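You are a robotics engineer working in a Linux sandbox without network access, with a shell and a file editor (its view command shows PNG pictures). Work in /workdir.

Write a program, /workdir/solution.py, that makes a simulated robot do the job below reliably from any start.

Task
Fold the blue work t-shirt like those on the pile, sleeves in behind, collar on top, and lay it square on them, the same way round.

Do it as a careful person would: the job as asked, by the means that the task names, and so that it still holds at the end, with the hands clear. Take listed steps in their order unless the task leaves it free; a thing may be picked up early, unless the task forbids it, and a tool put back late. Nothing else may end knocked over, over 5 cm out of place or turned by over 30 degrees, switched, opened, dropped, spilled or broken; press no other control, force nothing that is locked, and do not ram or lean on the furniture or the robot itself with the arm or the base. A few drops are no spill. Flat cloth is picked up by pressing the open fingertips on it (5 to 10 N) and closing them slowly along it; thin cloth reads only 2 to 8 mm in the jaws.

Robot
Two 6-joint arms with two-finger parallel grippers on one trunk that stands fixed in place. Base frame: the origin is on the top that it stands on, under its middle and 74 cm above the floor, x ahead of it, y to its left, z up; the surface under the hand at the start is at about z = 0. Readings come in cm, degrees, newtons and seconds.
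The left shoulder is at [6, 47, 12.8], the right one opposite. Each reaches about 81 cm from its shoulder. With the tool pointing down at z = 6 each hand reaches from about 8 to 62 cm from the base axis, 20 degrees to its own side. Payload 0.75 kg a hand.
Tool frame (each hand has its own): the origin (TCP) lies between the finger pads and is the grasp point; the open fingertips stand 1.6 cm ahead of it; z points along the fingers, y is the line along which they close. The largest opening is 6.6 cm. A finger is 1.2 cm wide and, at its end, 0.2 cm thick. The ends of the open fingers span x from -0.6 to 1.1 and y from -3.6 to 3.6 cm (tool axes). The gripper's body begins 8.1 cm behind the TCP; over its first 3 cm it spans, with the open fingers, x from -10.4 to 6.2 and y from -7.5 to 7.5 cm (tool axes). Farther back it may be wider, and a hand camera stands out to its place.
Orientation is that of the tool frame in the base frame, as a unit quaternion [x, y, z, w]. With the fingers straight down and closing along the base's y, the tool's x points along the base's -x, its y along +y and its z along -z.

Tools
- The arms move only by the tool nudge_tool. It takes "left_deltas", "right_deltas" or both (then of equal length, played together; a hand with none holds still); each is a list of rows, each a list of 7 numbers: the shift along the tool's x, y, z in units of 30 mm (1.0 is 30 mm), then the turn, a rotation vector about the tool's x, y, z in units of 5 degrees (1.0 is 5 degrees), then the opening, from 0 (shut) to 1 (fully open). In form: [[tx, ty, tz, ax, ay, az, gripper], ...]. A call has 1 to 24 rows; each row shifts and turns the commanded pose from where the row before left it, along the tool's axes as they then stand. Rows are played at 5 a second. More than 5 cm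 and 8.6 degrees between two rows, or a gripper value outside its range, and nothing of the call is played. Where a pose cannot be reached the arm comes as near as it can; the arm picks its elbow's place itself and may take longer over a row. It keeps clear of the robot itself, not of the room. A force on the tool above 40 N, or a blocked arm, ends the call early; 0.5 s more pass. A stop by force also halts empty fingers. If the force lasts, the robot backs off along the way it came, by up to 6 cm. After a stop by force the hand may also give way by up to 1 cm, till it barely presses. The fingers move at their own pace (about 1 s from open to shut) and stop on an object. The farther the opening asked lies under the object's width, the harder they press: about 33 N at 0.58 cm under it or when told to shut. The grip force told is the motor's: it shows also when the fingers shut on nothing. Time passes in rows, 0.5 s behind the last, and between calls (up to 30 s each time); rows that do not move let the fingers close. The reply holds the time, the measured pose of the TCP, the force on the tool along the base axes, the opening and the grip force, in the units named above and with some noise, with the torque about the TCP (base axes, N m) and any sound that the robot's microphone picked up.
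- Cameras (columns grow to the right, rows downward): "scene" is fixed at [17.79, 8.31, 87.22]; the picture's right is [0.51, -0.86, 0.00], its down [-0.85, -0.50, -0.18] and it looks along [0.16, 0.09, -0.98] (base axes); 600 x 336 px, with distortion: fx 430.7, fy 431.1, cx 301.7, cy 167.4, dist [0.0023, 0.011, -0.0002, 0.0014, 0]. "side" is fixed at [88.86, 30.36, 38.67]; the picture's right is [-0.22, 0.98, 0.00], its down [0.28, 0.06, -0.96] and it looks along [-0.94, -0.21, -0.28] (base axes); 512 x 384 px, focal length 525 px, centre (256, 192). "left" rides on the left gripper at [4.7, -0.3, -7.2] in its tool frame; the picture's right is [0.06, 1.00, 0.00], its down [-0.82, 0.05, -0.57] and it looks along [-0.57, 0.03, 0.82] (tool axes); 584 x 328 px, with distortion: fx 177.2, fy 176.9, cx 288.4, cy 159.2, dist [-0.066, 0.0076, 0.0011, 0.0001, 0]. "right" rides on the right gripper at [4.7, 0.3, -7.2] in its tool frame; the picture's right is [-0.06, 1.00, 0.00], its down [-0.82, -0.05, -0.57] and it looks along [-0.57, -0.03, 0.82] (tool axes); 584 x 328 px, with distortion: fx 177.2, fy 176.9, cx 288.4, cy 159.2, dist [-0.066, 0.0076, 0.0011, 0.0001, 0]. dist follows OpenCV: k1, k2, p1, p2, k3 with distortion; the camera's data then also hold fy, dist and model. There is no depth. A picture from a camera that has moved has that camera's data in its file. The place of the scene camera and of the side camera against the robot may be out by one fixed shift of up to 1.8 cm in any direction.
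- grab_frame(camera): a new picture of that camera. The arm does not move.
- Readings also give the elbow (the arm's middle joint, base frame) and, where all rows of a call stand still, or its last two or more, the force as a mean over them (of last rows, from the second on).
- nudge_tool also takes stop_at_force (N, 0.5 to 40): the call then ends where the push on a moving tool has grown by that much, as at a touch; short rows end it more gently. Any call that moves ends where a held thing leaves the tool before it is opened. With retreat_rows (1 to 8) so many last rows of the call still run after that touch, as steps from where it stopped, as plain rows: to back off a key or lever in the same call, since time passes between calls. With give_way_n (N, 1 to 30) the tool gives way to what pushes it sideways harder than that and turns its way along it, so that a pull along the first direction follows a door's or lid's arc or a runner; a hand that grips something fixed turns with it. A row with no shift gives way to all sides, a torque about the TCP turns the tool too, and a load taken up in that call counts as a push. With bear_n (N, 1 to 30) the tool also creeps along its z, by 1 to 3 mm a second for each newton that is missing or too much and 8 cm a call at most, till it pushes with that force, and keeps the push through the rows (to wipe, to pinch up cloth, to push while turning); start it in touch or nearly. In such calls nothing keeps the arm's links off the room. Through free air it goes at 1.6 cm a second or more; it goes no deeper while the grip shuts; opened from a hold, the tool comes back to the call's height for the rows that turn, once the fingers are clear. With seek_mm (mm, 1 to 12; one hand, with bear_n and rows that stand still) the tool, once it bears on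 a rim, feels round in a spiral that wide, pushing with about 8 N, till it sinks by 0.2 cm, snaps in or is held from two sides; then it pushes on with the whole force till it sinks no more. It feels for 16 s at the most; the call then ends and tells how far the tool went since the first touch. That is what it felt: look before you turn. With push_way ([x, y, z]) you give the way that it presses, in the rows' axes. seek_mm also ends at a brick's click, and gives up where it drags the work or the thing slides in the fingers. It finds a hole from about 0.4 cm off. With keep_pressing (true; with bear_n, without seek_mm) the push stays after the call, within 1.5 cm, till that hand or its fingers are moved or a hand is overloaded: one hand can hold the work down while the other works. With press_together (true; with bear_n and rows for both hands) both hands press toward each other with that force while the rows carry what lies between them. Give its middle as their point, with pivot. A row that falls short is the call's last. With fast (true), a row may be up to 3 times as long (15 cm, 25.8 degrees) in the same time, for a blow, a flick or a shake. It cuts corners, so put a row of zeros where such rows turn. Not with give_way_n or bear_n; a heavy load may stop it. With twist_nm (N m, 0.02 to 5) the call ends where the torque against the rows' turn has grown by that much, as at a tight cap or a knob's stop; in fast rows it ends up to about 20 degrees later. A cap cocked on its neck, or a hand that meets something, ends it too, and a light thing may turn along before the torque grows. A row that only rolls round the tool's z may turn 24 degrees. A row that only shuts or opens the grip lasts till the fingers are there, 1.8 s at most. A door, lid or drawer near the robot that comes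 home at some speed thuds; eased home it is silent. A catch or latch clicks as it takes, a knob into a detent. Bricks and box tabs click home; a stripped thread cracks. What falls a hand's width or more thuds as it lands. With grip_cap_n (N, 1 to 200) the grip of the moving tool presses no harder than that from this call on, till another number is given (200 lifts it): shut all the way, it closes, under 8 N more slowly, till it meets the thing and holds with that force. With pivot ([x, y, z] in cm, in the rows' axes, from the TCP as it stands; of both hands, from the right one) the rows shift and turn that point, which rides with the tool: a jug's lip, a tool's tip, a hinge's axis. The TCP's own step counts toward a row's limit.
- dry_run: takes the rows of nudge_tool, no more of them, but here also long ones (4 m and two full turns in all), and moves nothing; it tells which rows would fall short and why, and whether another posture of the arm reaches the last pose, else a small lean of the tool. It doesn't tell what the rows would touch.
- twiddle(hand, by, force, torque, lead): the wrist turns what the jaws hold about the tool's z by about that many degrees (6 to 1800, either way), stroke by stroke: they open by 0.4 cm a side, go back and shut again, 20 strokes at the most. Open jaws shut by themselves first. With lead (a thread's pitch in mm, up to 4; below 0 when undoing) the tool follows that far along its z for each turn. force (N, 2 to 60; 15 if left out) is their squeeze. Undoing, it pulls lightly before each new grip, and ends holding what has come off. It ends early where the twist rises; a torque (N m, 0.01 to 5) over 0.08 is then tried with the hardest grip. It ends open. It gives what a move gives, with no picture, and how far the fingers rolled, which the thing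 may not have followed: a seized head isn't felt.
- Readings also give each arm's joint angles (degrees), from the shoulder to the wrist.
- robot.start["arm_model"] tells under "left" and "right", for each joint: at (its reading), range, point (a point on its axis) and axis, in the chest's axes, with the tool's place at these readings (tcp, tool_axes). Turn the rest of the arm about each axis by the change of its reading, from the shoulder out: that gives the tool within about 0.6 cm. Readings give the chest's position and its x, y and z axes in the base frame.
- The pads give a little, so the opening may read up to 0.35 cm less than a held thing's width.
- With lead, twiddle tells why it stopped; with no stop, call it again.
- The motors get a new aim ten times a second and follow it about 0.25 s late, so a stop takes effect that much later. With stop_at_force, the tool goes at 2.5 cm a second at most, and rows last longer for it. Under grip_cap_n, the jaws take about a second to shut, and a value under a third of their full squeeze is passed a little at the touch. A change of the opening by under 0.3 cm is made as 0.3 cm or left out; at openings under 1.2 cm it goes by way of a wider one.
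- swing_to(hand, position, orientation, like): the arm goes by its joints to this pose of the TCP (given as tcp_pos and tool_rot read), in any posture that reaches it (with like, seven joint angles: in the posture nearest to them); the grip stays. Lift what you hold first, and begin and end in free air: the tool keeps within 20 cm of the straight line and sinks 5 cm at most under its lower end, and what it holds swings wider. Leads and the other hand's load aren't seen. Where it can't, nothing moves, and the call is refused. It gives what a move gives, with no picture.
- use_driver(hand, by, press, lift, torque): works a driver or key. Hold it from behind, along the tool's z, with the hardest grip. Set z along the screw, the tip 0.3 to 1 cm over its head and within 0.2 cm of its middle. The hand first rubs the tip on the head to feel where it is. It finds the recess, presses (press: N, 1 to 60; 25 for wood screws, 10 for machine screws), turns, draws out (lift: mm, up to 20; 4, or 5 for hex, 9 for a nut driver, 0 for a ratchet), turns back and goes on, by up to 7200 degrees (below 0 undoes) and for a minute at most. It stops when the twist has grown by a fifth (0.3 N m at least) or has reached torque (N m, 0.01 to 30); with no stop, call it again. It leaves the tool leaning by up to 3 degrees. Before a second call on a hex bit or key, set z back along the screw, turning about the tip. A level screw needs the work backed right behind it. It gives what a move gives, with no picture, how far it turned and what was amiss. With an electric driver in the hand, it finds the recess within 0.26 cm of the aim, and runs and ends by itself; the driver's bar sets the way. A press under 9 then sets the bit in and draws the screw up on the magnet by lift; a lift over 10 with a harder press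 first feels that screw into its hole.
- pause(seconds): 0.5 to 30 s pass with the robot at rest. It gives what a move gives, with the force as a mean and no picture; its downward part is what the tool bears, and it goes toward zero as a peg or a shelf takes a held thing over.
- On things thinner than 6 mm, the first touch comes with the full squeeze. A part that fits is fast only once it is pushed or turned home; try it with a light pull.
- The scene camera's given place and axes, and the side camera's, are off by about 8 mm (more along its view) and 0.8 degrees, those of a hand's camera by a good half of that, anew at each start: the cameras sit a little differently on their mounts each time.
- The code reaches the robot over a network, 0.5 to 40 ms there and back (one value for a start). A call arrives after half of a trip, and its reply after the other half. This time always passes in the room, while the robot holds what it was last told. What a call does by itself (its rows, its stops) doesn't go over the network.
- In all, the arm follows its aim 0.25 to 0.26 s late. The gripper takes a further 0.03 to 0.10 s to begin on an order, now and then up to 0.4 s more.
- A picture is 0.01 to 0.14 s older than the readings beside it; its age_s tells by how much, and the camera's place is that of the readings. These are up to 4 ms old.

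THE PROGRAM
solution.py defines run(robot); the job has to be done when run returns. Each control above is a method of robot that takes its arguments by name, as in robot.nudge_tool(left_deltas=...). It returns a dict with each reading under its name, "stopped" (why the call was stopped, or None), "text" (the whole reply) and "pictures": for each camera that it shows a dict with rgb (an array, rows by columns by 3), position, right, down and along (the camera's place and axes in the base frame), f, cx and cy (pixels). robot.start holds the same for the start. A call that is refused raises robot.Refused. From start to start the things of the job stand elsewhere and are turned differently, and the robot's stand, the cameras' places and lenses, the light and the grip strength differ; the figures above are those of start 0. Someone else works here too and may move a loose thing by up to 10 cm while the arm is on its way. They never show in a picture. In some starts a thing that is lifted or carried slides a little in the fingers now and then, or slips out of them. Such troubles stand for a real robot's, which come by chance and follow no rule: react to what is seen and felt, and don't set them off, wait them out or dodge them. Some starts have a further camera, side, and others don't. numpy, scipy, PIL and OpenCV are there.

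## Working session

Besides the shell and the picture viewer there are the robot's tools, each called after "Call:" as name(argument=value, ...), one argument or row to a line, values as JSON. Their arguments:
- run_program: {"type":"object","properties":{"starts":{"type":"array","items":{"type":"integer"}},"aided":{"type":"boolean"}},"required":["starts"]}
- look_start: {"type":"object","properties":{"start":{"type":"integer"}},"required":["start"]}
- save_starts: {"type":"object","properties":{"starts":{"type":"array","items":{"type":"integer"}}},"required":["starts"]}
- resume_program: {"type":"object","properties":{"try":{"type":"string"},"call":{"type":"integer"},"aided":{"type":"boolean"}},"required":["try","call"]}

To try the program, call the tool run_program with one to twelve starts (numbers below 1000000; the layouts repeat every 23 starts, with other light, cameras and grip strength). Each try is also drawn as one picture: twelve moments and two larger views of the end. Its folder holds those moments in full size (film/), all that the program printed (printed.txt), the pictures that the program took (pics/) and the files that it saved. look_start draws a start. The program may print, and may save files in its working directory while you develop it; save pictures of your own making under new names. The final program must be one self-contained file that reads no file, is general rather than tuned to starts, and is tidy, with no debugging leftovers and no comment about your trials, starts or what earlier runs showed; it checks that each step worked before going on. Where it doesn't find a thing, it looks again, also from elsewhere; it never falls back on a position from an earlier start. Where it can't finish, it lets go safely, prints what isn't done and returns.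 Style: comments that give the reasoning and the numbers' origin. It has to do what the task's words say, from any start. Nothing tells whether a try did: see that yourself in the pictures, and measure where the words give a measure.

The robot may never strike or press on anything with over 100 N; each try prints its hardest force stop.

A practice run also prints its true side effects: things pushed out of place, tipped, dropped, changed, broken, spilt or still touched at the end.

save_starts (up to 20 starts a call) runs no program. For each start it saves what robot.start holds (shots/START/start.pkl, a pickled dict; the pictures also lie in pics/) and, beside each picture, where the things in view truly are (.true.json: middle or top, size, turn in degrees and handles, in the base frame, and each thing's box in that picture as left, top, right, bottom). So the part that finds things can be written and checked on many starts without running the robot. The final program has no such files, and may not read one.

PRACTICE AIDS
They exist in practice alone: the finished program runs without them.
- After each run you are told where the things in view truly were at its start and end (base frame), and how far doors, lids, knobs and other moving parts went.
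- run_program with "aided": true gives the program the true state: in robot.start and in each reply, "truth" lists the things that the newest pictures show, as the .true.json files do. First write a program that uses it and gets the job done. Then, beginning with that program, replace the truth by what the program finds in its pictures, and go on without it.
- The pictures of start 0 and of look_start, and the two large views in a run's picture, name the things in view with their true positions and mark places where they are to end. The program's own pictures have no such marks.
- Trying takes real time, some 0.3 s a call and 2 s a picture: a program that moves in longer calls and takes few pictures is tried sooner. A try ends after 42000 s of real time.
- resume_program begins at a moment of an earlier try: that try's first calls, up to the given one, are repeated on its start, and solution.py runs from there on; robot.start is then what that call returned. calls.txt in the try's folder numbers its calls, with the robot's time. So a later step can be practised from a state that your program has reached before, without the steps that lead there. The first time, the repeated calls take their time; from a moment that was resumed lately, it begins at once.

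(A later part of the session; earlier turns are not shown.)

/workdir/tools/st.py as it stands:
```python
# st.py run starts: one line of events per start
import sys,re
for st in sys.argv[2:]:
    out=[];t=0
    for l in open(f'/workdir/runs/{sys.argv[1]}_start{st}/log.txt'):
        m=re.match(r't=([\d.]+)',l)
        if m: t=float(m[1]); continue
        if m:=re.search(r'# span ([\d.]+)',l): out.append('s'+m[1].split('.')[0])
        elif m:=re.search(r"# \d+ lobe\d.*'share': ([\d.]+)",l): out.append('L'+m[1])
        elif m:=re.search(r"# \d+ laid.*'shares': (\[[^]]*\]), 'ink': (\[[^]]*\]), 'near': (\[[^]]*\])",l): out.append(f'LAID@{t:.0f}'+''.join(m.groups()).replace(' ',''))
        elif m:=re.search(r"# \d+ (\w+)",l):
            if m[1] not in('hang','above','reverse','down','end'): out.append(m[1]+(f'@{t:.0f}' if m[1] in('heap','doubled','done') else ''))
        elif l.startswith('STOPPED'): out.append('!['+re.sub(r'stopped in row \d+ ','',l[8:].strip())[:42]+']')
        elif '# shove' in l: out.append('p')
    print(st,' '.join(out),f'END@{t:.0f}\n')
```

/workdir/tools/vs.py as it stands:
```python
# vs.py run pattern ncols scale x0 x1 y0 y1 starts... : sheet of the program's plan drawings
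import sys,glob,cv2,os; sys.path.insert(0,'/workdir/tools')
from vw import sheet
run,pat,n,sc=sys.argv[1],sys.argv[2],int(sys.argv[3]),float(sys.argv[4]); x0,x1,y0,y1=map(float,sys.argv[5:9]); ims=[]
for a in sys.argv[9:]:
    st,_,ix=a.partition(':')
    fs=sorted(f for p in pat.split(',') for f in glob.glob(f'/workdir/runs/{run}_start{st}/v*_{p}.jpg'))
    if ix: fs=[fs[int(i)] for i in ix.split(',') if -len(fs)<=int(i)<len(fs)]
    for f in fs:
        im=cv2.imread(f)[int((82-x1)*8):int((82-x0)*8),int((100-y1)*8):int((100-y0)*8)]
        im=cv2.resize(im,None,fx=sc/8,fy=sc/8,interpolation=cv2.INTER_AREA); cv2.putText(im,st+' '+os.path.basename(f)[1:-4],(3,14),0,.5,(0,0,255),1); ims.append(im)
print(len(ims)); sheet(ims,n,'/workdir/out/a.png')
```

Call:
run_program(
  starts=[0,1,2,3,5,7,8,9,10,12,14,16],
  aided=true,
)

```text
start 0: the program ran to its end; ended at 184 s after 95 calls; force stops 0; side effects: tee pile was pushed out of place; picture: runs/020_start0/film.png
truly, at the start (base frame, cm): blue work t-shirt middle [41.1, 7.0, 4.4], its own corners (two of the hem, then the upper outer ends) [[38.7, 0.5, 0.1], [48.7, 18.9, 0.8], [49.0, 8.7, 0.1], [46.2, 5.9, 0.1]], the middle of its top edge [50.9, 9.6, 0.1], 14% lying open; folded blue t-shirt middle [36.8, 60.7, 4.9], turned 93.0 degrees; folded blue t-shirt middle [35.8, 59.5, 2.9], turned 94.0 degrees; folded blue t-shirt middle [36.2, 60.4, 0.9], turned 92.0 degrees
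truly, at the end (base frame, cm): blue work t-shirt middle [32.4, -13.3, 0.8], its own corners (two of the hem, then the upper outer ends) [[11.4, -9.5, 0.2], [52.6, -2.3, 0.2], [56.3, -9.9, 0.1], [7.9, -3.8, 0.1]], the middle of its top edge [36.5, 6.5, 0.2], 51% lying open; folded blue t-shirt middle [26.1, 29.6, 4.9], turned -27.0 degrees; folded blue t-shirt middle [26.6, 30.8, 2.9], turned -26.0 degrees; folded blue t-shirt middle [27.0, 30.1, 0.9], turned -28.0 degrees

start 1: the program ran to its end; ended at 181 s after 90 calls; force stops 0; side effects: tee pile was pushed out of place; work tee is still touched; picture: runs/020_start1/film.png
truly, at the start (base frame, cm): blue work t-shirt middle [34.8, -17.4, 4.4], its own corners (two of the hem, then the upper outer ends) [[36.8, -24.1, 0.1], [34.0, -3.2, 0.8], [40.3, -11.4, 0.1], [39.7, -15.3, 0.1]], the middle of its top edge [41.3, -9.6, 0.1], 14% lying open; folded blue t-shirt middle [33.1, 23.7, 4.9], turned 82.0 degrees; folded blue t-shirt middle [31.9, 23.9, 2.9], turned 84.0 degrees; folded blue t-shirt middle [32.6, 24.4, 0.9], turned 81.0 degrees
truly, at the end (base frame, cm): blue work t-shirt middle [51.6, 0.0, 1.2], its own corners (two of the hem, then the upper outer ends) [[36.2, -20.6, 0.5], [51.7, -40.4, 1.5], [37.2, -2.7, 0.1], [43.3, 24.2, 0.1]], the middle of its top edge [53.0, 28.6, 0.5], 35% lying open; folded blue t-shirt middle [40.0, 53.3, 2.9], turned 84.0 degrees; folded blue t-shirt middle [40.7, 54.0, 0.9], turned 82.0 degrees; folded blue t-shirt middle [41.2, 53.4, 4.9], turned 84.0 degrees

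start 2: the program ran to its end; ended at 168 s after 91 calls; force stops 0; side effects: tee pile was pushed out of place; tee pile was pushed out of place; work tee is still touched; picture: runs/020_start2/film.png
truly, at the start (base frame, cm): blue work t-shirt middle [21.3, 22.8, 4.4], its own corners (two of the hem, then the upper outer ends) [[23.9, 29.3, 0.1], [13.4, 11.1, 0.9], [13.3, 21.4, 0.1], [16.2, 24.1, 0.1]], the middle of its top edge [11.5, 20.5, 0.1], 14% lying open; folded blue t-shirt middle [30.1, -15.1, 4.9], turned -106.0 degrees; folded blue t-shirt middle [31.2, -14.7, 2.9], turned -105.0 degrees; folded blue t-shirt middle [30.5, -14.8, 0.9], turned -108.0 degrees
truly, at the end (base frame, cm): blue work t-shirt middle [38.8, -27.1, 7.6], its own corners (two of the hem, then the upper outer ends) [[36.0, -32.1, 6.9], [33.9, -36.7, 8.2], [35.0, -36.6, 6.5], [31.7, -31.9, 6.0]], the middle of its top edge [38.6, -47.5, 6.1], 28% lying open; folded blue t-shirt middle [37.0, -32.2, 4.9], turned 176.0 degrees; folded blue t-shirt middle [38.8, -32.3, 2.9], turned -172.0 degrees; folded blue t-shirt middle [43.5, -30.0, 0.9], turned -171.0 degrees

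start 3: the program ran to its end; ended at 165 s after 85 calls; force stops 0; side effects: tee pile was pushed out of place; work tee is still touched; picture: runs/020_start3/film.png
truly, at the start (base frame, cm): blue work t-shirt middle [23.5, 16.2, 4.4], its own corners (two of the hem, then the upper outer ends) [[25.0, 23.0, 0.1], [17.5, 3.4, 0.9], [15.8, 13.5, 0.1], [18.2, 16.6, 0.1]], the middle of its top edge [14.2, 12.4, 0.1], 14% lying open; folded blue t-shirt middle [31.0, -23.1, 4.9], turned -101.0 degrees; folded blue t-shirt middle [32.1, -23.2, 2.9], turned -100.0 degrees; folded blue t-shirt middle [31.4, -23.4, 0.9], turned -102.0 degrees
truly, at the end (base frame, cm): blue work t-shirt middle [36.2, -22.0, 7.7], its own corners (two of the hem, then the upper outer ends) [[29.4, -12.4, 6.0], [42.8, -10.0, 7.6], [24.9, -35.2, 7.3], [28.7, -29.7, 6.0]], the middle of its top edge [39.0, -46.2, 6.1], 30% lying open; folded blue t-shirt middle [35.3, -29.9, 4.9], turned 178.0 degrees; folded blue t-shirt middle [36.5, -30.7, 2.9], turned -176.0 degrees; folded blue t-shirt middle [35.6, -30.1, 0.9], turned -179.0 degrees

start 5: the program ran to its end; ended at 186 s after 110 calls; force stops 0; side effects: tee pile was pushed out of place; work tee is still touched; picture: runs/020_start5/film.png
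truly, at the start (base frame, cm): blue work t-shirt middle [39.6, -20.9, 4.4], its own corners (two of the hem, then the upper outer ends) [[37.7, -27.6, 0.1], [46.3, -8.4, 0.8], [47.4, -18.6, 0.1], [44.8, -21.6, 0.1]], the middle of its top edge [49.1, -17.6, 0.1], 14% lying open; folded blue t-shirt middle [31.1, 20.2, 4.9], turned 78.0 degrees; folded blue t-shirt middle [30.0, 20.1, 2.9], turned 79.0 degrees; folded blue t-shirt middle [30.7, 20.3, 0.9], turned 76.0 degrees
truly, at the end (base frame, cm): blue work t-shirt middle [48.1, -31.4, 11.7], its own corners (two of the hem, then the upper outer ends) [[50.5, -38.8, 9.2], [46.5, -34.2, 49.8], [39.9, -35.6, 0.2], [52.2, -20.3, 0.3]], the middle of its top edge [50.7, -15.1, 0.7], 12% lying open

start 7: the program ran to its end; ended at 163 s after 84 calls; force stops 0; side effects: tee pile was pushed out of place; work tee is still touched; picture: runs/020_start7/film.png
truly, at the start (base frame, cm): blue work t-shirt middle [35.7, -14.6, 4.4], its own corners (two of the hem, then the upper outer ends) [[37.1, -21.4, 0.1], [35.9, -0.4, 0.8], [41.6, -9.0, 0.1], [40.7, -12.8, 0.1]], the middle of its top edge [42.7, -7.3, 0.1], 14% lying open; folded blue t-shirt middle [35.5, 34.5, 4.9], turned 102.0 degrees; folded blue t-shirt middle [34.7, 33.7, 2.9], turned 103.0 degrees; folded blue t-shirt middle [35.1, 34.1, 0.9], turned 100.0 degrees
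truly, at the end (base frame, cm): blue work t-shirt middle [50.8, -5.1, 1.4], its own corners (two of the hem, then the upper outer ends) [[35.5, -20.7, 0.9], [51.1, -44.3, 0.7], [35.0, -6.3, 0.2], [46.9, 16.8, 0.1]], the middle of its top edge [51.1, 18.0, 0.9], 34% lying open; folded blue t-shirt middle [40.1, 54.2, 4.9], turned 93.0 degrees; folded blue t-shirt middle [38.8, 53.5, 2.9], turned 92.0 degrees; folded blue t-shirt middle [39.3, 54.4, 0.9], turned 90.0 degrees

start 8: the program ran to its end; ended at 219 s after 119 calls; force stops 0; side effects: tee pile was pushed out of place; picture: runs/020_start8/film.png
truly, at the start (base frame, cm): blue work t-shirt middle [28.5, -20.9, 4.4], its own corners (two of the hem, then the upper outer ends) [[26.8, -27.7, 0.1], [34.8, -8.3, 0.9], [36.2, -18.4, 0.1], [33.8, -21.5, 0.1]], the middle of its top edge [37.9, -17.4, 0.1], 14% lying open; folded blue t-shirt middle [28.7, 15.9, 4.9], turned 82.0 degrees; folded blue t-shirt middle [27.5, 16.1, 2.9], turned 83.0 degrees; folded blue t-shirt middle [28.2, 16.6, 0.9], turned 81.0 degrees
truly, at the end (base frame, cm): blue work t-shirt middle [31.6, -11.5, 0.9], its own corners (two of the hem, then the upper outer ends) [[17.7, -12.6, 0.1], [53.0, -6.5, 0.5], [55.9, -7.7, -9.8], [10.8, -1.6, 1.7]], the middle of its top edge [30.3, 6.7, 0.2], 39% lying open; folded blue t-shirt middle [36.6, 27.1, 4.9], turned -4.0 degrees; folded blue t-shirt middle [36.3, 28.9, 2.9], turned 0.0 degrees

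start 9: the program ran to its end; ended at 178 s after 91 calls; force stops 0; side effects: tee pile was pushed out of place; work tee is still touched; picture: runs/020_start9/film.png
truly, at the start (base frame, cm): blue work t-shirt middle [36.6, -12.4, 4.4], its own corners (two of the hem, then the upper outer ends) [[37.0, -19.4, 0.1], [39.0, 1.5, 0.8], [43.3, -7.8, 0.1], [41.8, -11.5, 0.1]], the middle of its top edge [44.7, -6.3, 0.1], 14% lying open; folded blue t-shirt middle [30.0, 20.6, 4.9], turned 73.0 degrees; folded blue t-shirt middle [28.9, 20.1, 2.9], turned 74.0 degrees; folded blue t-shirt middle [29.7, 20.3, 0.9], turned 72.0 degrees
truly, at the end (base frame, cm): blue work t-shirt middle [50.6, -1.8, 1.2], its own corners (two of the hem, then the upper outer ends) [[41.7, -17.4, 0.6], [49.3, -38.0, 0.2], [32.1, -9.8, 0.2], [45.3, 20.0, 0.1]], the middle of its top edge [41.1, 23.7, 0.2], 38% lying open; folded blue t-shirt middle [38.0, 51.3, 2.9], turned 94.0 degrees; folded blue t-shirt middle [38.4, 52.2, 0.9], turned 91.0 degrees; folded blue t-shirt middle [39.0, 52.4, 4.9], turned 93.0 degrees

start 10: the program ran to its end; ended at 171 s after 91 calls; force stops 0; side effects: tee pile was pushed out of place; work tee is still touched; picture: runs/020_start10/film.png
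truly, at the start (base frame, cm): blue work t-shirt middle [39.1, -16.7, 4.4], its own corners (two of the hem, then the upper outer ends) [[37.4, -23.5, 0.1], [45.5, -4.1, 0.9], [46.9, -14.3, 0.1], [44.3, -17.3, 0.1]], the middle of its top edge [48.6, -13.3, 0.1], 14% lying open; folded blue t-shirt middle [35.8, 28.4, 4.9], turned 88.0 degrees; folded blue t-shirt middle [34.5, 27.9, 2.9], turned 89.0 degrees; folded blue t-shirt middle [35.2, 28.8, 0.9], turned 86.0 degrees
truly, at the end (base frame, cm): blue work t-shirt middle [52.0, 2.4, 1.2], its own corners (two of the hem, then the upper outer ends) [[35.9, -14.9, 0.2], [50.9, -38.5, 0.2], [36.0, -1.7, 0.1], [54.4, 34.6, 0.2]], the middle of its top edge [55.1, 27.4, 0.6], 34% lying open; folded blue t-shirt middle [39.2, 52.2, 2.9], turned 91.0 degrees; folded blue t-shirt middle [39.6, 53.1, 0.9], turned 88.0 degrees; folded blue t-shirt middle [40.3, 53.1, 4.9], turned 90.0 degrees

start 12: the program ran to its end; ended at 203 s after 128 calls; force stops 2, the hardest at 52 N; side effects: tee pile was pushed out of place; picture: runs/020_start12/film.png
truly, at the start (base frame, cm): blue work t-shirt middle [24.9, 26.9, 4.4], its own corners (two of the hem, then the upper outer ends) [[23.2, 33.7, 0.1], [25.1, 12.8, 0.8], [19.2, 21.1, 0.1], [20.0, 25.0, 0.1]], the middle of its top edge [18.2, 19.4, 0.1], 13% lying open; folded blue t-shirt middle [27.1, -13.5, 4.9], turned -92.0 degrees; folded blue t-shirt middle [28.4, -13.0, 2.9], turned -91.0 degrees; folded blue t-shirt middle [27.8, -13.9, 0.9], turned -94.0 degrees
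truly, at the end (base frame, cm): blue work t-shirt middle [25.8, -12.1, 7.5], its own corners (two of the hem, then the upper outer ends) [[34.8, -16.5, 6.2], [37.8, -24.0, 7.3], [30.2, -13.5, 7.7], [31.9, -16.9, 6.0]], the middle of its top edge [44.7, -14.1, 6.1], 28% lying open

start 14: the program ran to its end; ended at 152 s after 81 calls; force stops 0; side effects: tee pile was pushed out of place; picture: runs/020_start14/film.png
truly, at the start (base frame, cm): blue work t-shirt middle [22.0, 23.3, 4.4], its own corners (two of the hem, then the upper outer ends) [[22.9, 30.2, 0.1], [17.1, 10.1, 0.8], [14.6, 20.0, 0.1], [16.7, 23.3, 0.1]], the middle of its top edge [13.0, 18.7, 0.1], 14% lying open; folded blue t-shirt middle [28.6, -18.3, 4.9], turned -93.0 degrees; folded blue t-shirt middle [29.8, -18.0, 2.9], turned -92.0 degrees; folded blue t-shirt middle [29.2, -18.9, 0.9], turned -95.0 degrees
truly, at the end (base frame, cm): blue work t-shirt middle [30.6, 13.3, 1.0], its own corners (two of the hem, then the upper outer ends) [[55.4, 11.0, 0.2], [13.1, 7.2, 0.1], [9.4, 6.6, 0.1], [55.8, 3.8, 0.1]], the middle of its top edge [27.7, -5.9, 0.2], 48% lying open; folded blue t-shirt middle [39.0, -47.3, 4.9], turned -103.0 degrees; folded blue t-shirt middle [39.5, -47.1, 2.9], turned -100.0 degrees; folded blue t-shirt middle [38.8, -47.2, 0.9], turned -103.0 degrees

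start 16: the program ran to its end; ended at 48 s after 30 calls; force stops 0; side effects: work tee is still touched; picture: runs/020_start16/film.png
truly, at the start (base frame, cm): blue work t-shirt middle [35.9, 14.9, 4.4], its own corners (two of the hem, then the upper outer ends) [[36.8, 7.9, 0.1], [37.2, 28.9, 0.8], [42.2, 20.0, 0.1], [41.0, 16.2, 0.1]], the middle of its top edge [43.4, 21.6, 0.1], 14% lying open; folded blue t-shirt middle [36.4, 63.4, 4.9], turned 89.0 degrees; folded blue t-shirt middle [35.3, 62.7, 2.9], turned 91.0 degrees
truly, at the end (base frame, cm): blue work t-shirt middle [32.7, 40.1, 24.0], its own corners (two of the hem, then the upper outer ends) [[30.6, 49.5, 26.1], [25.3, 38.1, 7.7], [38.4, 35.1, 0.1], [26.0, 43.4, 16.4]], the middle of its top edge [39.0, 34.1, 10.3], 8% lying open
Not done
```

```bash
cd /workdir; python3 tools/st.py 020 0 1 2 3 5 7 8 9 10 12 14 16; python3 tools/lk.py 020 above,reverse,down,end,done side,scene 5 380 0,0,1,1 2 3 12
```

```text
0 heap@4 tail s74 L1.82 L0.0 s55 LAID@74[0.98,1.0][0.25,-18.92][-20.2,-21.4] tuck doubled@97 p p p p p p p p ![the pile does not come beside the shirt] END@184

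1 p heap@17 tail s69 L0.0 L0.0 tail s75 L0.0 L0.0 tail s75 L0.0 L0.0 tail s74 L0.0 L0.0 tail s75 L0.0 L0.0 ![the corners are not found] END@181

2 p p heap@27 tail s74 L1.91 L0.0 s55 LAID@80[0.86,0.97][1.85,-16.8][-20.5,-22.8] tuck doubled@105 p p p p doubled@144 ready ![a row fell short] END@168

3 p p heap@27 tail s74 L1.92 L0.0 s54 LAID@89[0.97,0.87][0.69,-16.21][-19.1,-23.3] tuck doubled@114 p p p doubled@146 ready ![a row fell short] END@165

5 p p p heap@34 tail s73 L0.0 L0.0 tail s75 L0.0 L0.0 tail s74 L0.0 L0.0 tail s74 L0.0 L0.0 tail s75 L1.87 L0.0 s63 ![the corners are not found] END@186

7 p p heap@26 tail s75 L0.0 L0.0 tail s76 L0.0 L0.0 tail s76 L0.0 L0.0 tail s76 L0.0 L0.0 ![dev cap] END@163

8 p p heap@25 tail s74 L1.68 L0.0 s58 LAID@88[0.91,0.85][][-21.1,-21.7] s59 LAID@114[1.0,0.77][0.89,-16.43][-20.6,-22.0] tuck doubled@138 p p p p p p p p doubled@219 ![the cross fold is out of place] END@219

9 p heap@15 tail s74 L0.0 L0.0 tail s75 L0.0 L0.0 tail s74 L0.0 L0.0 tail s73 L0.0 L0.0 tail s75 L0.0 L0.0 ![the corners are not found] END@178

10 p heap@16 tail s74 L0.0 L0.0 tail s75 L0.0 L0.0 tail s75 L0.0 L0.0 tail s75 L0.0 L0.0 tail s74 L0.0 L0.0 ![the corners are not found] END@171

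12 p p heap@28 tail s74 L1.72 L0.0 s55 LAID@81[1.0,1.0][-0.54,-16.96][-19.1,-21.0] tuck doubled@102 p ![push (right hand): the force on the tool p] p p ![push (right hand): the force on the tool p] p p doubled@153 ready done@176 p p p done@202 END@202

14 p p heap@24 tail s73 L1.95 L0.0 s47 tail s73 L1.82 L0.0 s55 LAID@126[0.98,0.98][-0.68,-17.8][-19.8,-21.0] tuck doubled@150 ![the chest is not on top] LAID@152[0.03,1.0][][-0.0,0.0] ![dev cap] END@152

16 heap@4 ![(left hand): the held thing left the tool;] heap@22 tail ![a row fell short] ![a row fell short] ![a row fell short] ![a row fell short] ![a row fell short] ![a row fell short] ![a row fell short] END@48

18
```

View /workdir/out/a.png

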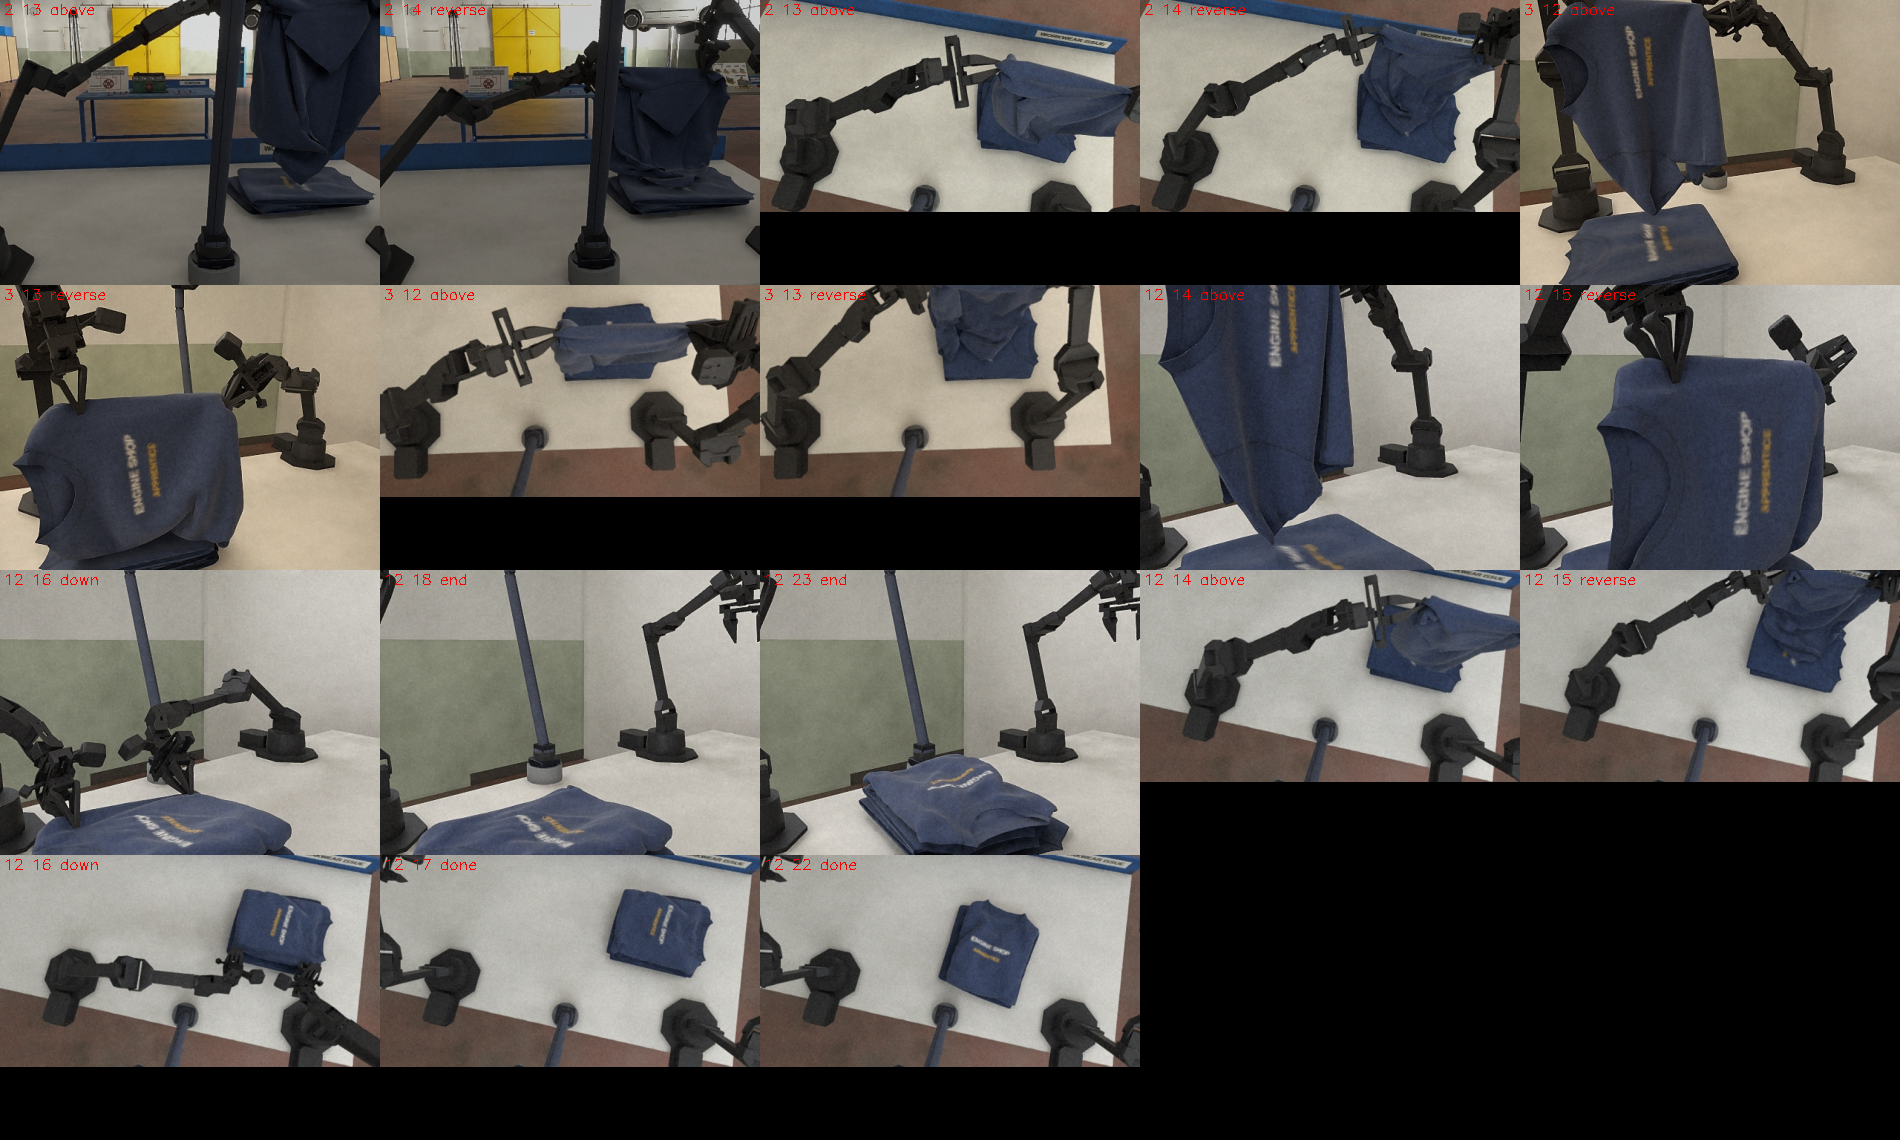

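```bash
cd /workdir; grep -v "^t=" runs/020_start12/log.txt | sed -n '/doubled/,$p' | cut -c1-300; for s in 2 3; do sed -n '/ready/,$p' runs/020_start$s/log.txt | cut -c1-330 | grep -v truth; done; python3 tools/vs.py 020 doubled,ready,done 3 8 -5 65 -40 55 12
```

```text
  # 8 doubled {'pose': [28.14, 8.11, 0.11], 'raw': [30.55, 7.31, -5.7], 'top': [28.14, 8.11, 1.82], 'share': 0.97, 'length': 37.31, 'ink': [0.56, -18.96], 'left': [-21.5, -23.6, -21.1], 'right': [27.4, 31.5, 24.0]} area 1700 dots [[13.2, -2.9], [13.2, -25.2]]
  # shove [40.3, 46.8, -90.9] [0.0, -13.0, 9.0, 16.0] P goal [37.3, 29.0, 0.0]
    >> ['stopped in row 3 (right hand): the force on the tool passed its limit at 52 N (the readings are from after the stop); the commanded pose is now the measured one']
STOPPED push stopped in row 3 (right hand): the force on the tool passed its limit at 52 N (the readings are from after the stop); the commanded pose is now the measured one
  # truth {'centre': [30.5, 12.9, 0.9], 'own_corners': [[54.9, 10.6, 1.2], [13.6, -0.7, 0.2], [8.7, 3.6, 0.1], [57.5, 8.3, 0.1]], 'neck': [28.3, -6.5, 0.2], 'lies_open': 0.5, 'top_z': 3.3} [40.6, -51.5, 4.9] -92.0
  # pile [40.1, 41.3, -86.4] wanted [43.3, 39.4, -63.6] 0.98
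  # shove [40.1, 41.3, -86.4] [1.0, -9.0, -9.0, 10.0] P goal [37.3, 29.0, 0.0]
  # truth {'centre': [30.5, 12.9, 0.9], 'own_corners': [[54.9, 10.6, 1.2], [13.6, -0.7, 0.2], [8.7, 3.6, 0.1], [57.5, 8.3, 0.1]], 'neck': [28.3, -6.5, 0.2], 'lies_open': 0.5, 'top_z': 3.3} [44.9, -52.1, 4.9] -125.0
  # pile [48.3, 44.0, -65.2] wanted [49.6, 43.6, -48.5] 0.99
  # shove [48.3, 44.0, -65.2] [3.0, -2.0, -18.0, 20.0] P goal [37.3, 29.0, 0.0]
    >> ['stopped in row 14 (right hand): the force on the tool passed its limit at 42 N (the readings are from after the stop); the commanded pose is now the measured one']
STOPPED push stopped in row 14 (right hand): the force on the tool passed its limit at 42 N (the readings are from after the stop); the commanded pose is now the measured one
  # truth {'centre': [30.5, 12.9, 0.9], 'own_corners': [[54.9, 10.6, 1.2], [13.6, -0.7, 0.2], [8.7, 3.6, 0.1], [57.5, 8.3, 0.1]], 'neck': [28.3, -6.5, 0.2], 'lies_open': 0.5, 'top_z': 3.3} [29.7, -35.9, 4.9] -169.0
  # pile [31.8, 35.6, -16.0] wanted [38.8, 40.8, -41.9] 1.0
  # shove [31.8, 35.6, -16.0] [3.0, -2.0, 18.0, 6.0] P goal [37.3, 29.0, 0.0]
  # truth {'centre': [30.5, 12.9, 0.9], 'own_corners': [[54.9, 10.6, 1.2], [13.6, -0.7, 0.2], [8.7, 3.6, 0.1], [57.5, 8.3, 0.1]], 'neck': [28.3, -6.5, 0.2], 'lies_open': 0.5, 'top_z': 3.3} [28.1, -30.7, 4.9] -159.0
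  # pile [29.5, 30.5, -24.7] wanted [31.7, 29.6, -22.6] 1.0
  # shove [29.5, 30.5, -24.7] [0.0, -13.0, 9.0, 8.0] P goal [37.3, 29.0, 0.0]
  # truth {'centre': [30.5, 12.9, 0.9], 'own_corners': [[54.9, 10.6, 1.2], [13.6, -0.7, 0.2], [8.7, 3.6, 0.1], [57.5, 8.3, 0.1]], 'neck': [28.3, -6.5, 0.2], 'lies_open': 0.5, 'top_z': 3.3} [38.9, -28.9, 4.9] 175.0
  # pile [38.7, 29.5, 1.5] wanted [37.4, 30.2, 2.7] 1.0
  # ink 26.5625 13.375
  # 13 doubled {'pose': [28.08, 8.1, 0.15], 'raw': [30.65, 7.27, -6.07], 'top': [28.08, 8.1, 1.85], 'share': 0.94, 'length': 37.28, 'ink': [0.59, -18.98], 'left': [-21.5, -23.5, -21.0], 'right': [27.5, 31.5, 24.0]} area 1700 dots [[13.1, -2.9], [13.2, -25.2]]
  # ink 25.5625 11.75
  # 13 ready {'pose': [28.14, 8.11, 0.11], 'pile': [38.68, 29.5, 1.53], 'ink': [0.55, -1.44]} area 2646 dots [[13.2, -2.9], [13.2, -25.2]]
  # truth {'centre': [30.6, -26.8, 38.7], 'own_corners': [[29.2, -36.5, 14.1], [30.0, -38.8, 53.9], [28.0, -28.6, 39.7], [34.1, -31.1, 9.6]], 'neck': [32.7, -44.5, 44.3], 'lies_open': 0.08, 'top_z': 58.9} None None
  # 14 above
   clipped N [51.1, 14.3, 36.9] [50.4, 13.4, 36.5]
   clipped N [51.1, 14.3, 36.9] [50.4, 13.4, 36.5]
  # truth {'centre': [49.3, -27.1, 20.1], 'own_corners': [[36.2, -36.8, 7.2], [51.2, -40.1, 34.3], [48.9, -30.3, 19.2], [35.4, -33.8, 6.0]], 'neck': [53.0, -46.0, 23.9], 'lies_open': 0.15, 'top_z': 38.2} [38.9, -28.9, 4.9] 175.0
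  # 15 reverse
  # truth {'centre': [39.5, -27.4, 7.5], 'own_corners': [[36.1, -36.8, 6.0], [29.0, -40.8, 7.4], [38.3, -31.9, 7.8], [35.4, -33.8, 6.0]], 'neck': [39.5, -46.1, 6.1], 'lies_open': 0.27, 'top_z': 11.0} [38.9, -28.9, 4.9] 175.0
  # 16 down
  # truth {'centre': [39.6, -27.3, 7.5], 'own_corners': [[36.1, -36.8, 6.2], [29.0, -40.5, 7.3], [38.5, -31.9, 7.7], [35.4, -33.8, 6.0]], 'neck': [39.5, -46.1, 6.1], 'lies_open': 0.28, 'top_z': 11.0} [38.9, -28.9, 4.9] 175.0
  # ink 26.6875 15.0
  # 17 done {'pile': [38.68, 29.5, 1.53], 'ink': [3.07, 0.24]} area 1319 dots []
  # truth {'centre': [39.6, -27.3, 7.5], 'own_corners': [[36.1, -36.8, 6.2], [29.0, -40.5, 7.3], [38.5, -31.9, 7.7], [35.4, -33.8, 6.0]], 'neck': [39.5, -46.1, 6.1], 'lies_open': 0.28, 'top_z': 11.0} [38.9, -28.9, 4.9] 175.0
  # 18 end
  # shove [38.7, 29.5, 1.5] [3.0, 2.0, 9.0, 24.0] P goal [26.8, 13.3, -87.9]
  # truth {'centre': [35.8, -4.8, 7.5], 'own_corners': [[38.2, -14.6, 6.2], [34.4, -21.7, 7.3], [37.5, -9.1, 7.7], [36.0, -12.5, 6.0]], 'neck': [46.3, -20.6, 6.1], 'lies_open': 0.28, 'top_z': 11.0} None None
  # pile [36.2, 6.7, -32.1] wanted [35.6, 6.1, -34.5] 1.0
  # shove [36.2, 6.7, -32.1] [2.0, 9.0, 18.0, 12.0] N goal [26.8, 13.3, -87.9]
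  # truth {'centre': [31.2, -13.5, 7.5], 'own_corners': [[40.2, -17.9, 6.2], [43.2, -25.4, 7.3], [35.6, -14.9, 7.7], [37.2, -18.3, 6.0]], 'neck': [50.0, -15.5, 6.1], 'lies_open': 0.28, 'top_z': 11.0} None None
  # pile [33.2, 13.9, -81.8] wanted [27.2, 14.1, -82.2] 1.0
  # shove [33.2, 13.9, -81.8] [3.0, -2.0, 9.0, 6.0] P goal [26.8, 13.3, -87.9]
  # truth {'centre': [25.8, -12.1, 7.5], 'own_corners': [[34.8, -16.5, 6.2], [37.8, -24.0, 7.3], [30.2, -13.5, 7.7], [31.9, -16.9, 6.0]], 'neck': [44.7, -14.1, 6.1], 'lies_open': 0.28, 'top_z': 11.0} None None
  # pile [27.7, 12.5, -81.3] wanted [27.4, 12.2, -83.1] 1.0
  # truth {'centre': [25.8, -12.1, 7.5], 'own_corners': [[34.8, -16.5, 6.2], [37.8, -24.0, 7.3], [30.2, -13.5, 7.7], [31.9, -16.9, 6.0]], 'neck': [44.7, -14.1, 6.1], 'lies_open': 0.28, 'top_z': 11.0} None None
  # ink 26.125 13.3125
  # 22 done {'pile': [27.71, 12.49, -81.28], 'ink': [1.98, 0.54]} area 1238 dots []
  # truth {'centre': [25.8, -12.1, 7.5], 'own_corners': [[34.8, -16.5, 6.2], [37.8, -24.0, 7.3], [30.2, -13.5, 7.7], [31.9, -16.9, 6.0]], 'neck': [44.7, -14.1, 6.1], 'lies_open': 0.28, 'top_z': 11.0} None None
  # 23 end
  # 12 ready {'pose': [31.13, 10.05, -3.14], 'pile': [37.13, 32.25, 2.18], 'ink': [-0.02, -0.72]} area 2725 dots [[15.6, -0.1], [14.1, -26.5]]
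t=155.4 w=2652 n=19 P[15.6, -0.1, 1.2, -93.1] t12 e[0.0, -0.6, 1.1] F[-4.0, 4.0, 17.0] o0.87 N[14.1, -26.5, 1.5, 86.9] t0 e[0.5, 0.4, 0.6] F[0.0, -2.0, 19.0] o0.65
t=160.8 w=2720 n=27 P[26.3, 40.7, 56.9, -87.8] t44 e[-0.1, -0.4, -0.2] F[1.0, -0.0, -11.0] o0.38 N[27.3, 13.5, 56.9, 92.2] t104 e[-0.5, 0.8, -1.3] F[-9.0, -15.0, -11.0] o0.61
t=161.9 w=2733 n=27 P[26.3, 40.7, 56.9, -87.8] t44 e[-0.2, -0.4, -0.2] F[1.0, -1.0, -11.0] o0.38 N[27.3, 13.5, 56.9, 92.2] t104 e[-0.5, 0.8, -1.3] F[-10.0, -15.0, -11.0] o0.61
  # 13 above
   clipped N [49.8, 14.4, 36.9] [49.5, 13.9, 36.7]
   clipped N [49.8, 14.4, 36.9] [49.5, 13.9, 36.7]
t=164.5 w=2767 n=10 P[48.8, 41.6, 36.9, -87.8] t13 e[-0.1, -0.7, -0.1] F[-16.0, -1.0, -14.0] o0.38 N[49.5, 13.9, 36.7, 92.2] t93 e[-0.4, 0.5, -0.5] F[-0.0, -1.0, 3.0] o0.61
  # 14 reverse
t=167.8 w=2815 n=14 P[24.4, 40.7, 8.7, -87.8] t48 e[1.8, -0.2, 1.0] F[9.0, -3.0, 1.0] o0.38 N[25.4, 13.5, 8.7, 92.2] t51 e[1.4, -0.2, -0.3] F[4.0, 19.0, 4.0] o0.65
    >> ["right hand out of reach, approached as far as the arm can: row 13 (row 13: the arm would meet the robot's body; short by 1.7 cm and 2.0 degrees)"]
STOPPED a row fell short
  # 11 ready {'pose': [32.06, 8.95, -5.59], 'pile': [35.33, 29.44, -0.24], 'ink': [0.3, -0.56]} area 2468 dots [[16.1, -0.5], [13.5, -27.1]]
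t=153.1 w=2013 n=19 P[16.1, -0.5, 1.2, -95.6] t12 e[0.4, -0.1, 0.2] F[0.0, -2.0, 11.0] o0.42 N[13.5, -27.1, 1.5, 84.4] t0 e[0.5, 0.5, 0.7] F[-1.0, -2.0, 18.0] o0.46
t=158.4 w=2115 n=26 P[24.9, 37.6, 56.9, -90.2] t44 e[-0.2, -0.2, 0.1] F[2.0, -4.0, 4.0] o0.41 N[24.7, 10.1, 56.9, 89.8] t91 e[-0.2, 0.6, -0.7] F[0.0, 4.0, 4.0] o0.43
t=159.4 w=2131 n=26 P[24.9, 37.6, 56.9, -90.2] t44 e[-0.2, -0.2, 0.1] F[2.0, -3.0, 3.0] o0.41 N[24.7, 10.1, 56.9, 89.8] t91 e[-0.2, 0.7, -0.7] F[1.0, 4.0, 5.0] o0.43
  # 12 above
t=162.0 w=2181 n=10 P[47.4, 37.5, 36.9, -90.2] t11 e[-0.3, -0.3, 0.1] F[-10.0, 1.0, -6.0] o0.41 N[47.2, 10.0, 36.9, 89.8] t74 e[0.1, 0.2, -0.8] F[-12.0, -13.0, -6.0] o0.43
  # 13 reverse
t=165.2 w=2260 n=14 P[23.0, 37.6, 8.7, -90.2] t50 e[1.8, -0.1, 1.1] F[6.0, -4.0, 2.0] o0.41 N[22.8, 10.1, 8.7, 89.8] t51 e[0.4, -0.1, -1.0] F[2.0, 10.0, -0.0] o0.41
    >> ["right hand out of reach, approached as far as the arm can: row 13 (row 13: the arm would meet the robot's body; short by 1.8 cm and 1.0 degrees)"]
STOPPED a row fell short
5
```

View /workdir/out/a.png

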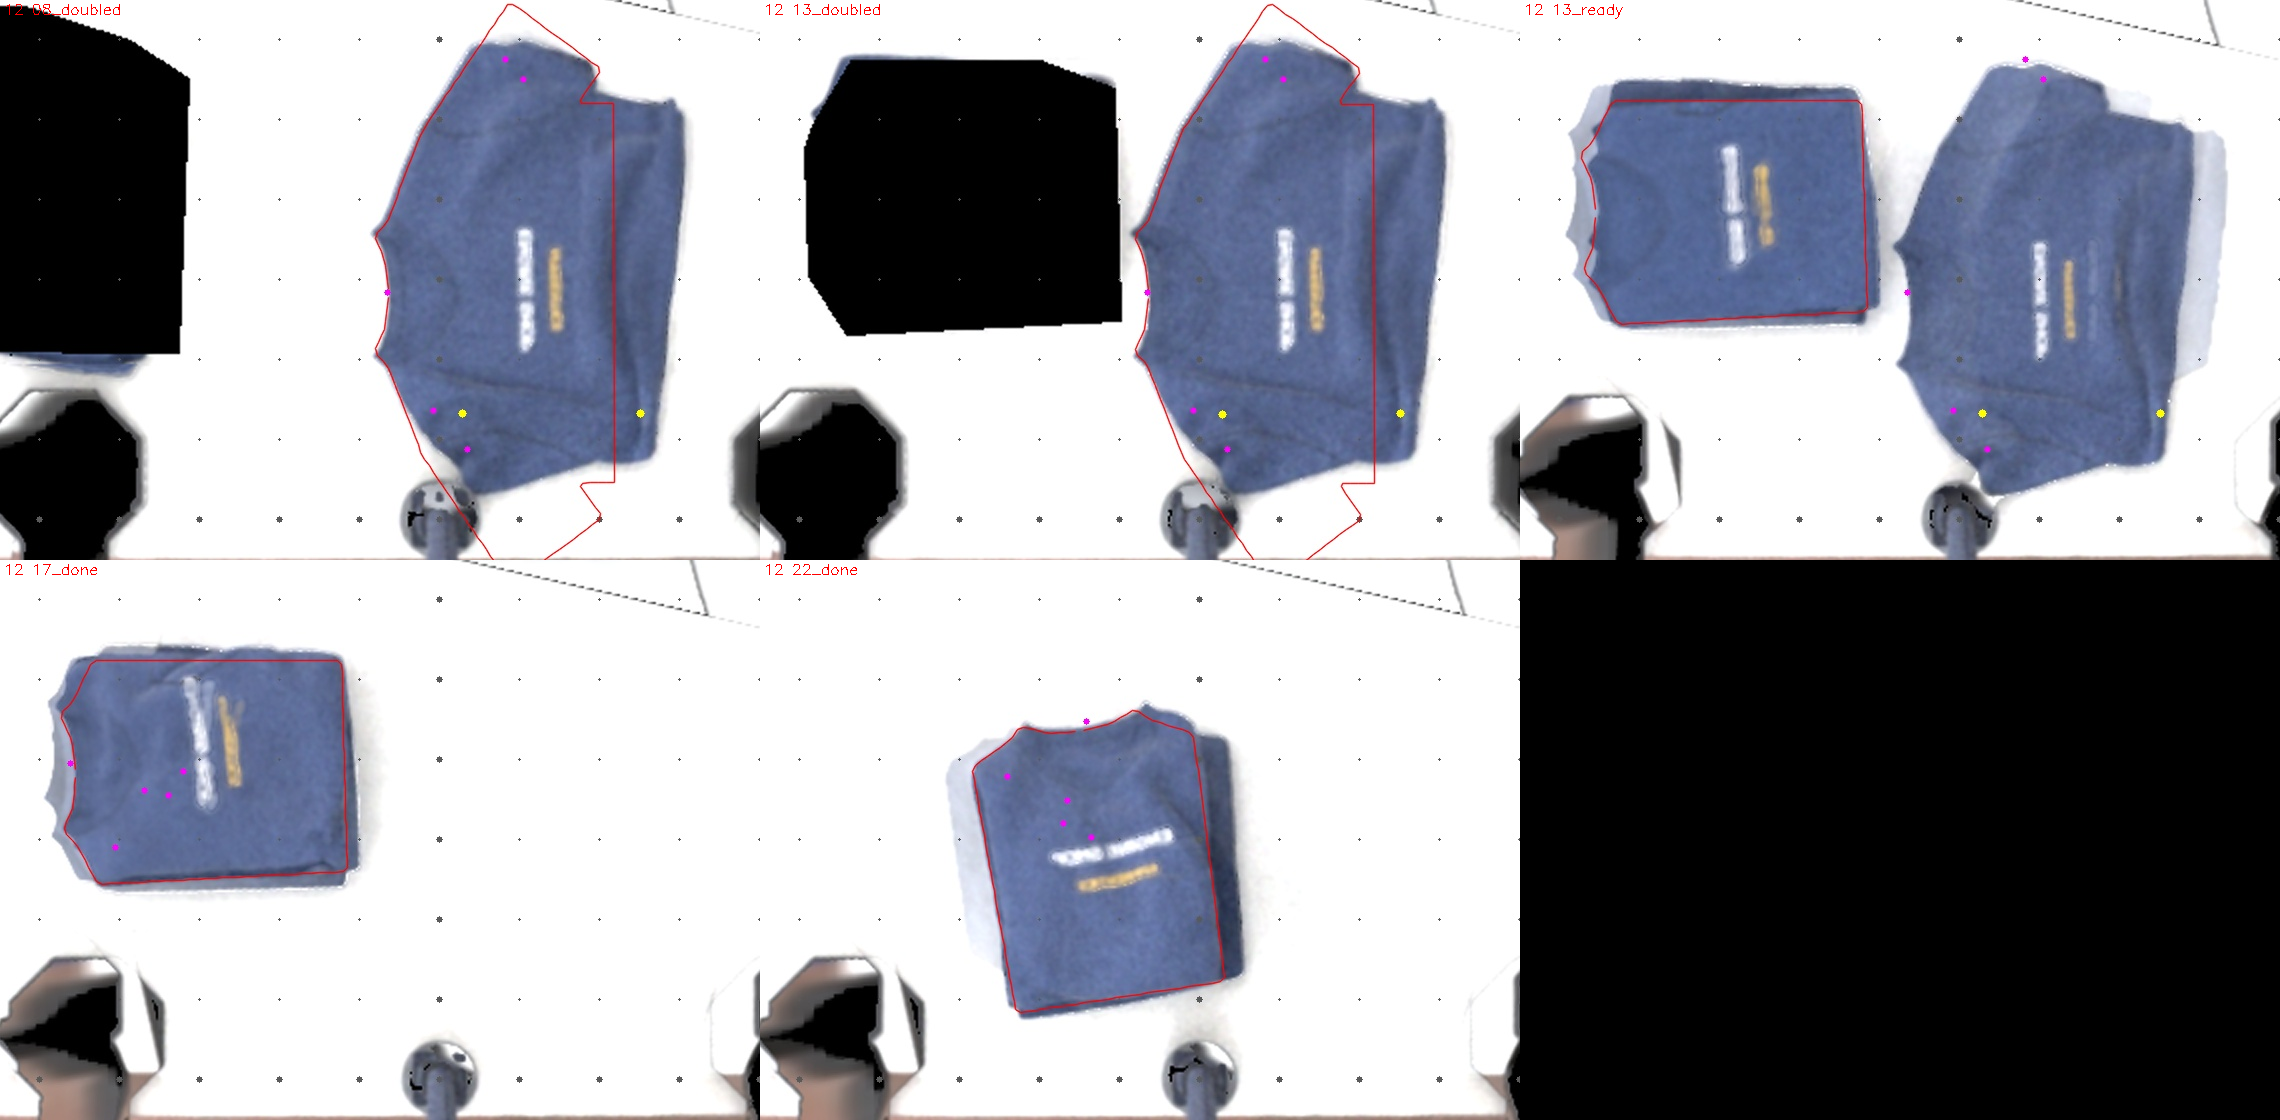

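View /workdir/runs/020_start12/film.png

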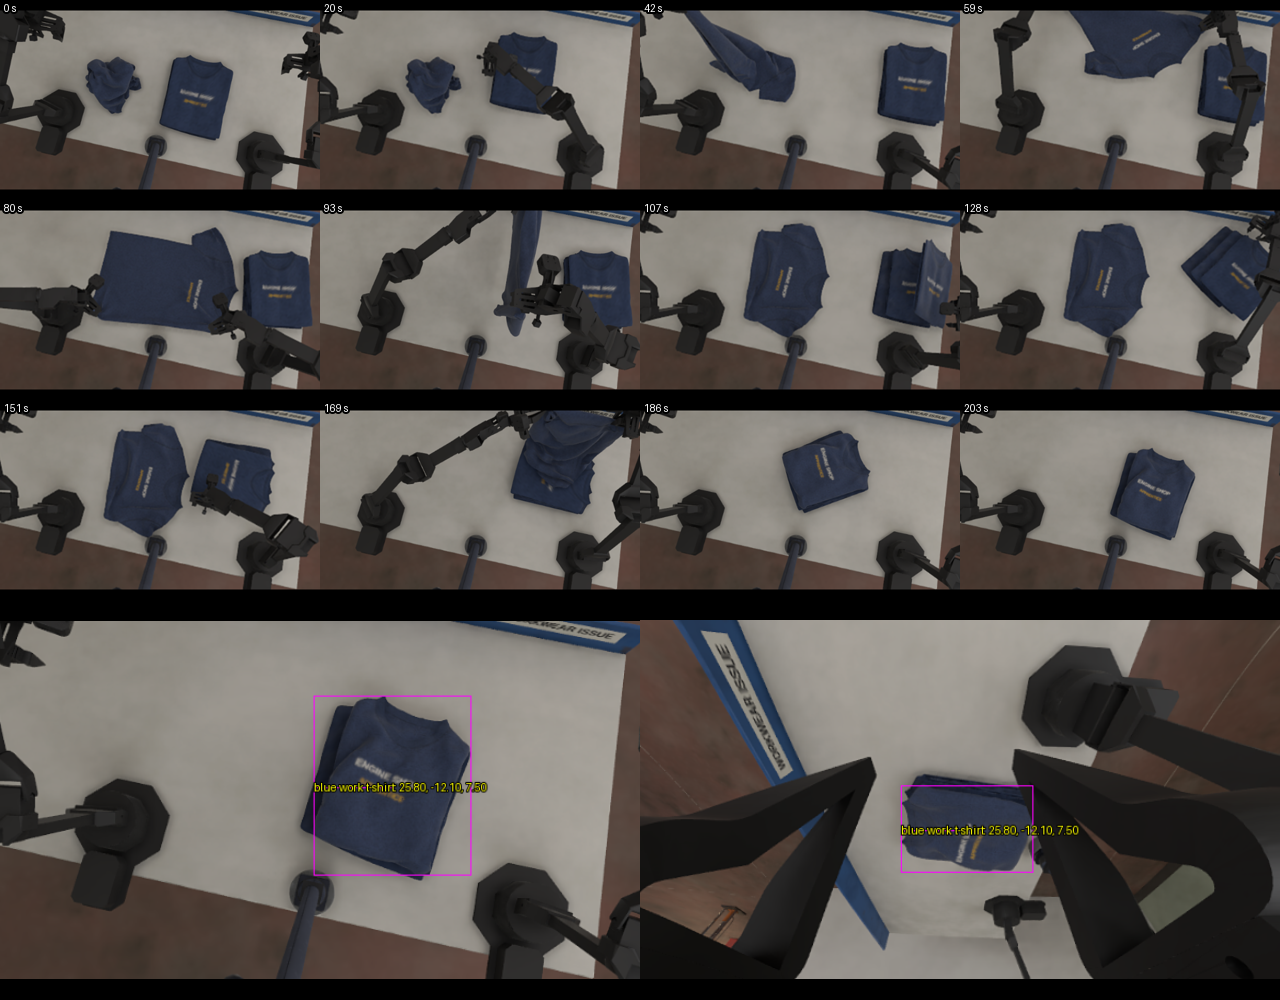

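```bash
cd /workdir; for s in 1 5 7 9 10; do grep "lobe" runs/020_start$s/log.txt | sed -E "s/.*# ([0-9]+) (lobe.) \{'pose': \[[^,]*,[^,]*, ([^]]*)\].*'collar': ([0-9.]*), 'shoulder': ([0-9.]*), 'd': ([0-9.]*).*/$s \1 a\3 c\4 s\5 d\6/" | paste - - ; done; python3 tools/vs.py 020 lobe1 5 3.8 5 72 -55 45 1 5 7 9 10
```

```text
1 4 a22.93 c0.6 s0.12 d6.33	1 4 a34.47 c0.75 s0.12 d3.92
1 6 a28.92 c0.85 s0.29 d5.68	1 6 a36.47 c0.2 s0.92 d9.73
1 8 a40.7 c0.2 s0.92 d10.58	1 8 a32.01 c0.8 s0.38 d2.16
1 10 a31.23 c0.8 s0.29 d2.57	1 10 a38.65 c0.1 s0.0 d14.31
1 12 a33.73 c0.15 s0.96 d5.27	1 12 a39.1 c0.8 s0.17 d2.36
5 6 a47.22 c0.45 s0.79 d13.25	5 6 a33.43 c0.7 s0.71 d2.64
5 8 a34.53 c0.75 s0.62 d2.66	5 8 a31.75 c0.35 s0.96 d6.37
5 10 a33.49 c0.1 s0.88 d8.44	5 10 a31.11 c0.65 s0.42 d1.61
5 12 a32.16 c0.7 s0.67 d0.67	5 12 a51.37 c0.65 s0.92 d14.81
5 14 a47.14 c0.95 s0.92 d2.28	5 14 a44.52 c0.35 s0.21 d2.57
7 5 a22.32 c0.7 s0.21 d8.72	7 5 a33.83 c0.7 s0.5 d1.74
7 7 a33.05 c0.75 s0.67 d6.56	7 7 a39.12 c0.15 s0.92 d8.19
7 9 a33.13 c0.15 s0.92 d5.83	7 9 a36.32 c0.8 s0.67 d6.69
7 11 a47.91 c0.75 s0.33 d13.85	7 11 a34.6 c0.45 s0.92 d12.73
9 4 a36.58 c0.15 s1.0 d8.53	9 4 a33.48 c0.65 s0.5 d0.87
9 6 a40.76 c0.85 s0.21 d9.93	9 6 a25.29 c0.15 s1.0 d2.59
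9 8 a26.72 c0.0 s0.71 d3.7	9 8 a34.66 c0.7 s0.33 d4.69
9 10 a40.7 c0.7 s0.21 d12.23	9 10 a27.51 c0.0 s0.58 d7.07
9 12 a29.22 c0.25 s0.96 d2.88	9 12 a37.45 c0.5 s0.46 d9.22
10 4 a36.59 c0.05 s0.96 d8.66	10 4 a32.16 c0.75 s0.46 d2.79
10 6 a31.87 c0.7 s0.71 d3.41	10 6 a36.03 c0.1 s1.0 d6.51
10 8 a31.94 c0.2 s0.92 d7.41	10 8 a40.43 c0.8 s0.54 d7.75
10 10 a34.24 c0.7 s0.5 d4.26	10 10 a33.63 c0.2 s1.0 d9.17
10 12 a50.01 c0.7 s0.79 d14.6	10 12 a30.7 c0.7 s0.67 d3.05
24
```

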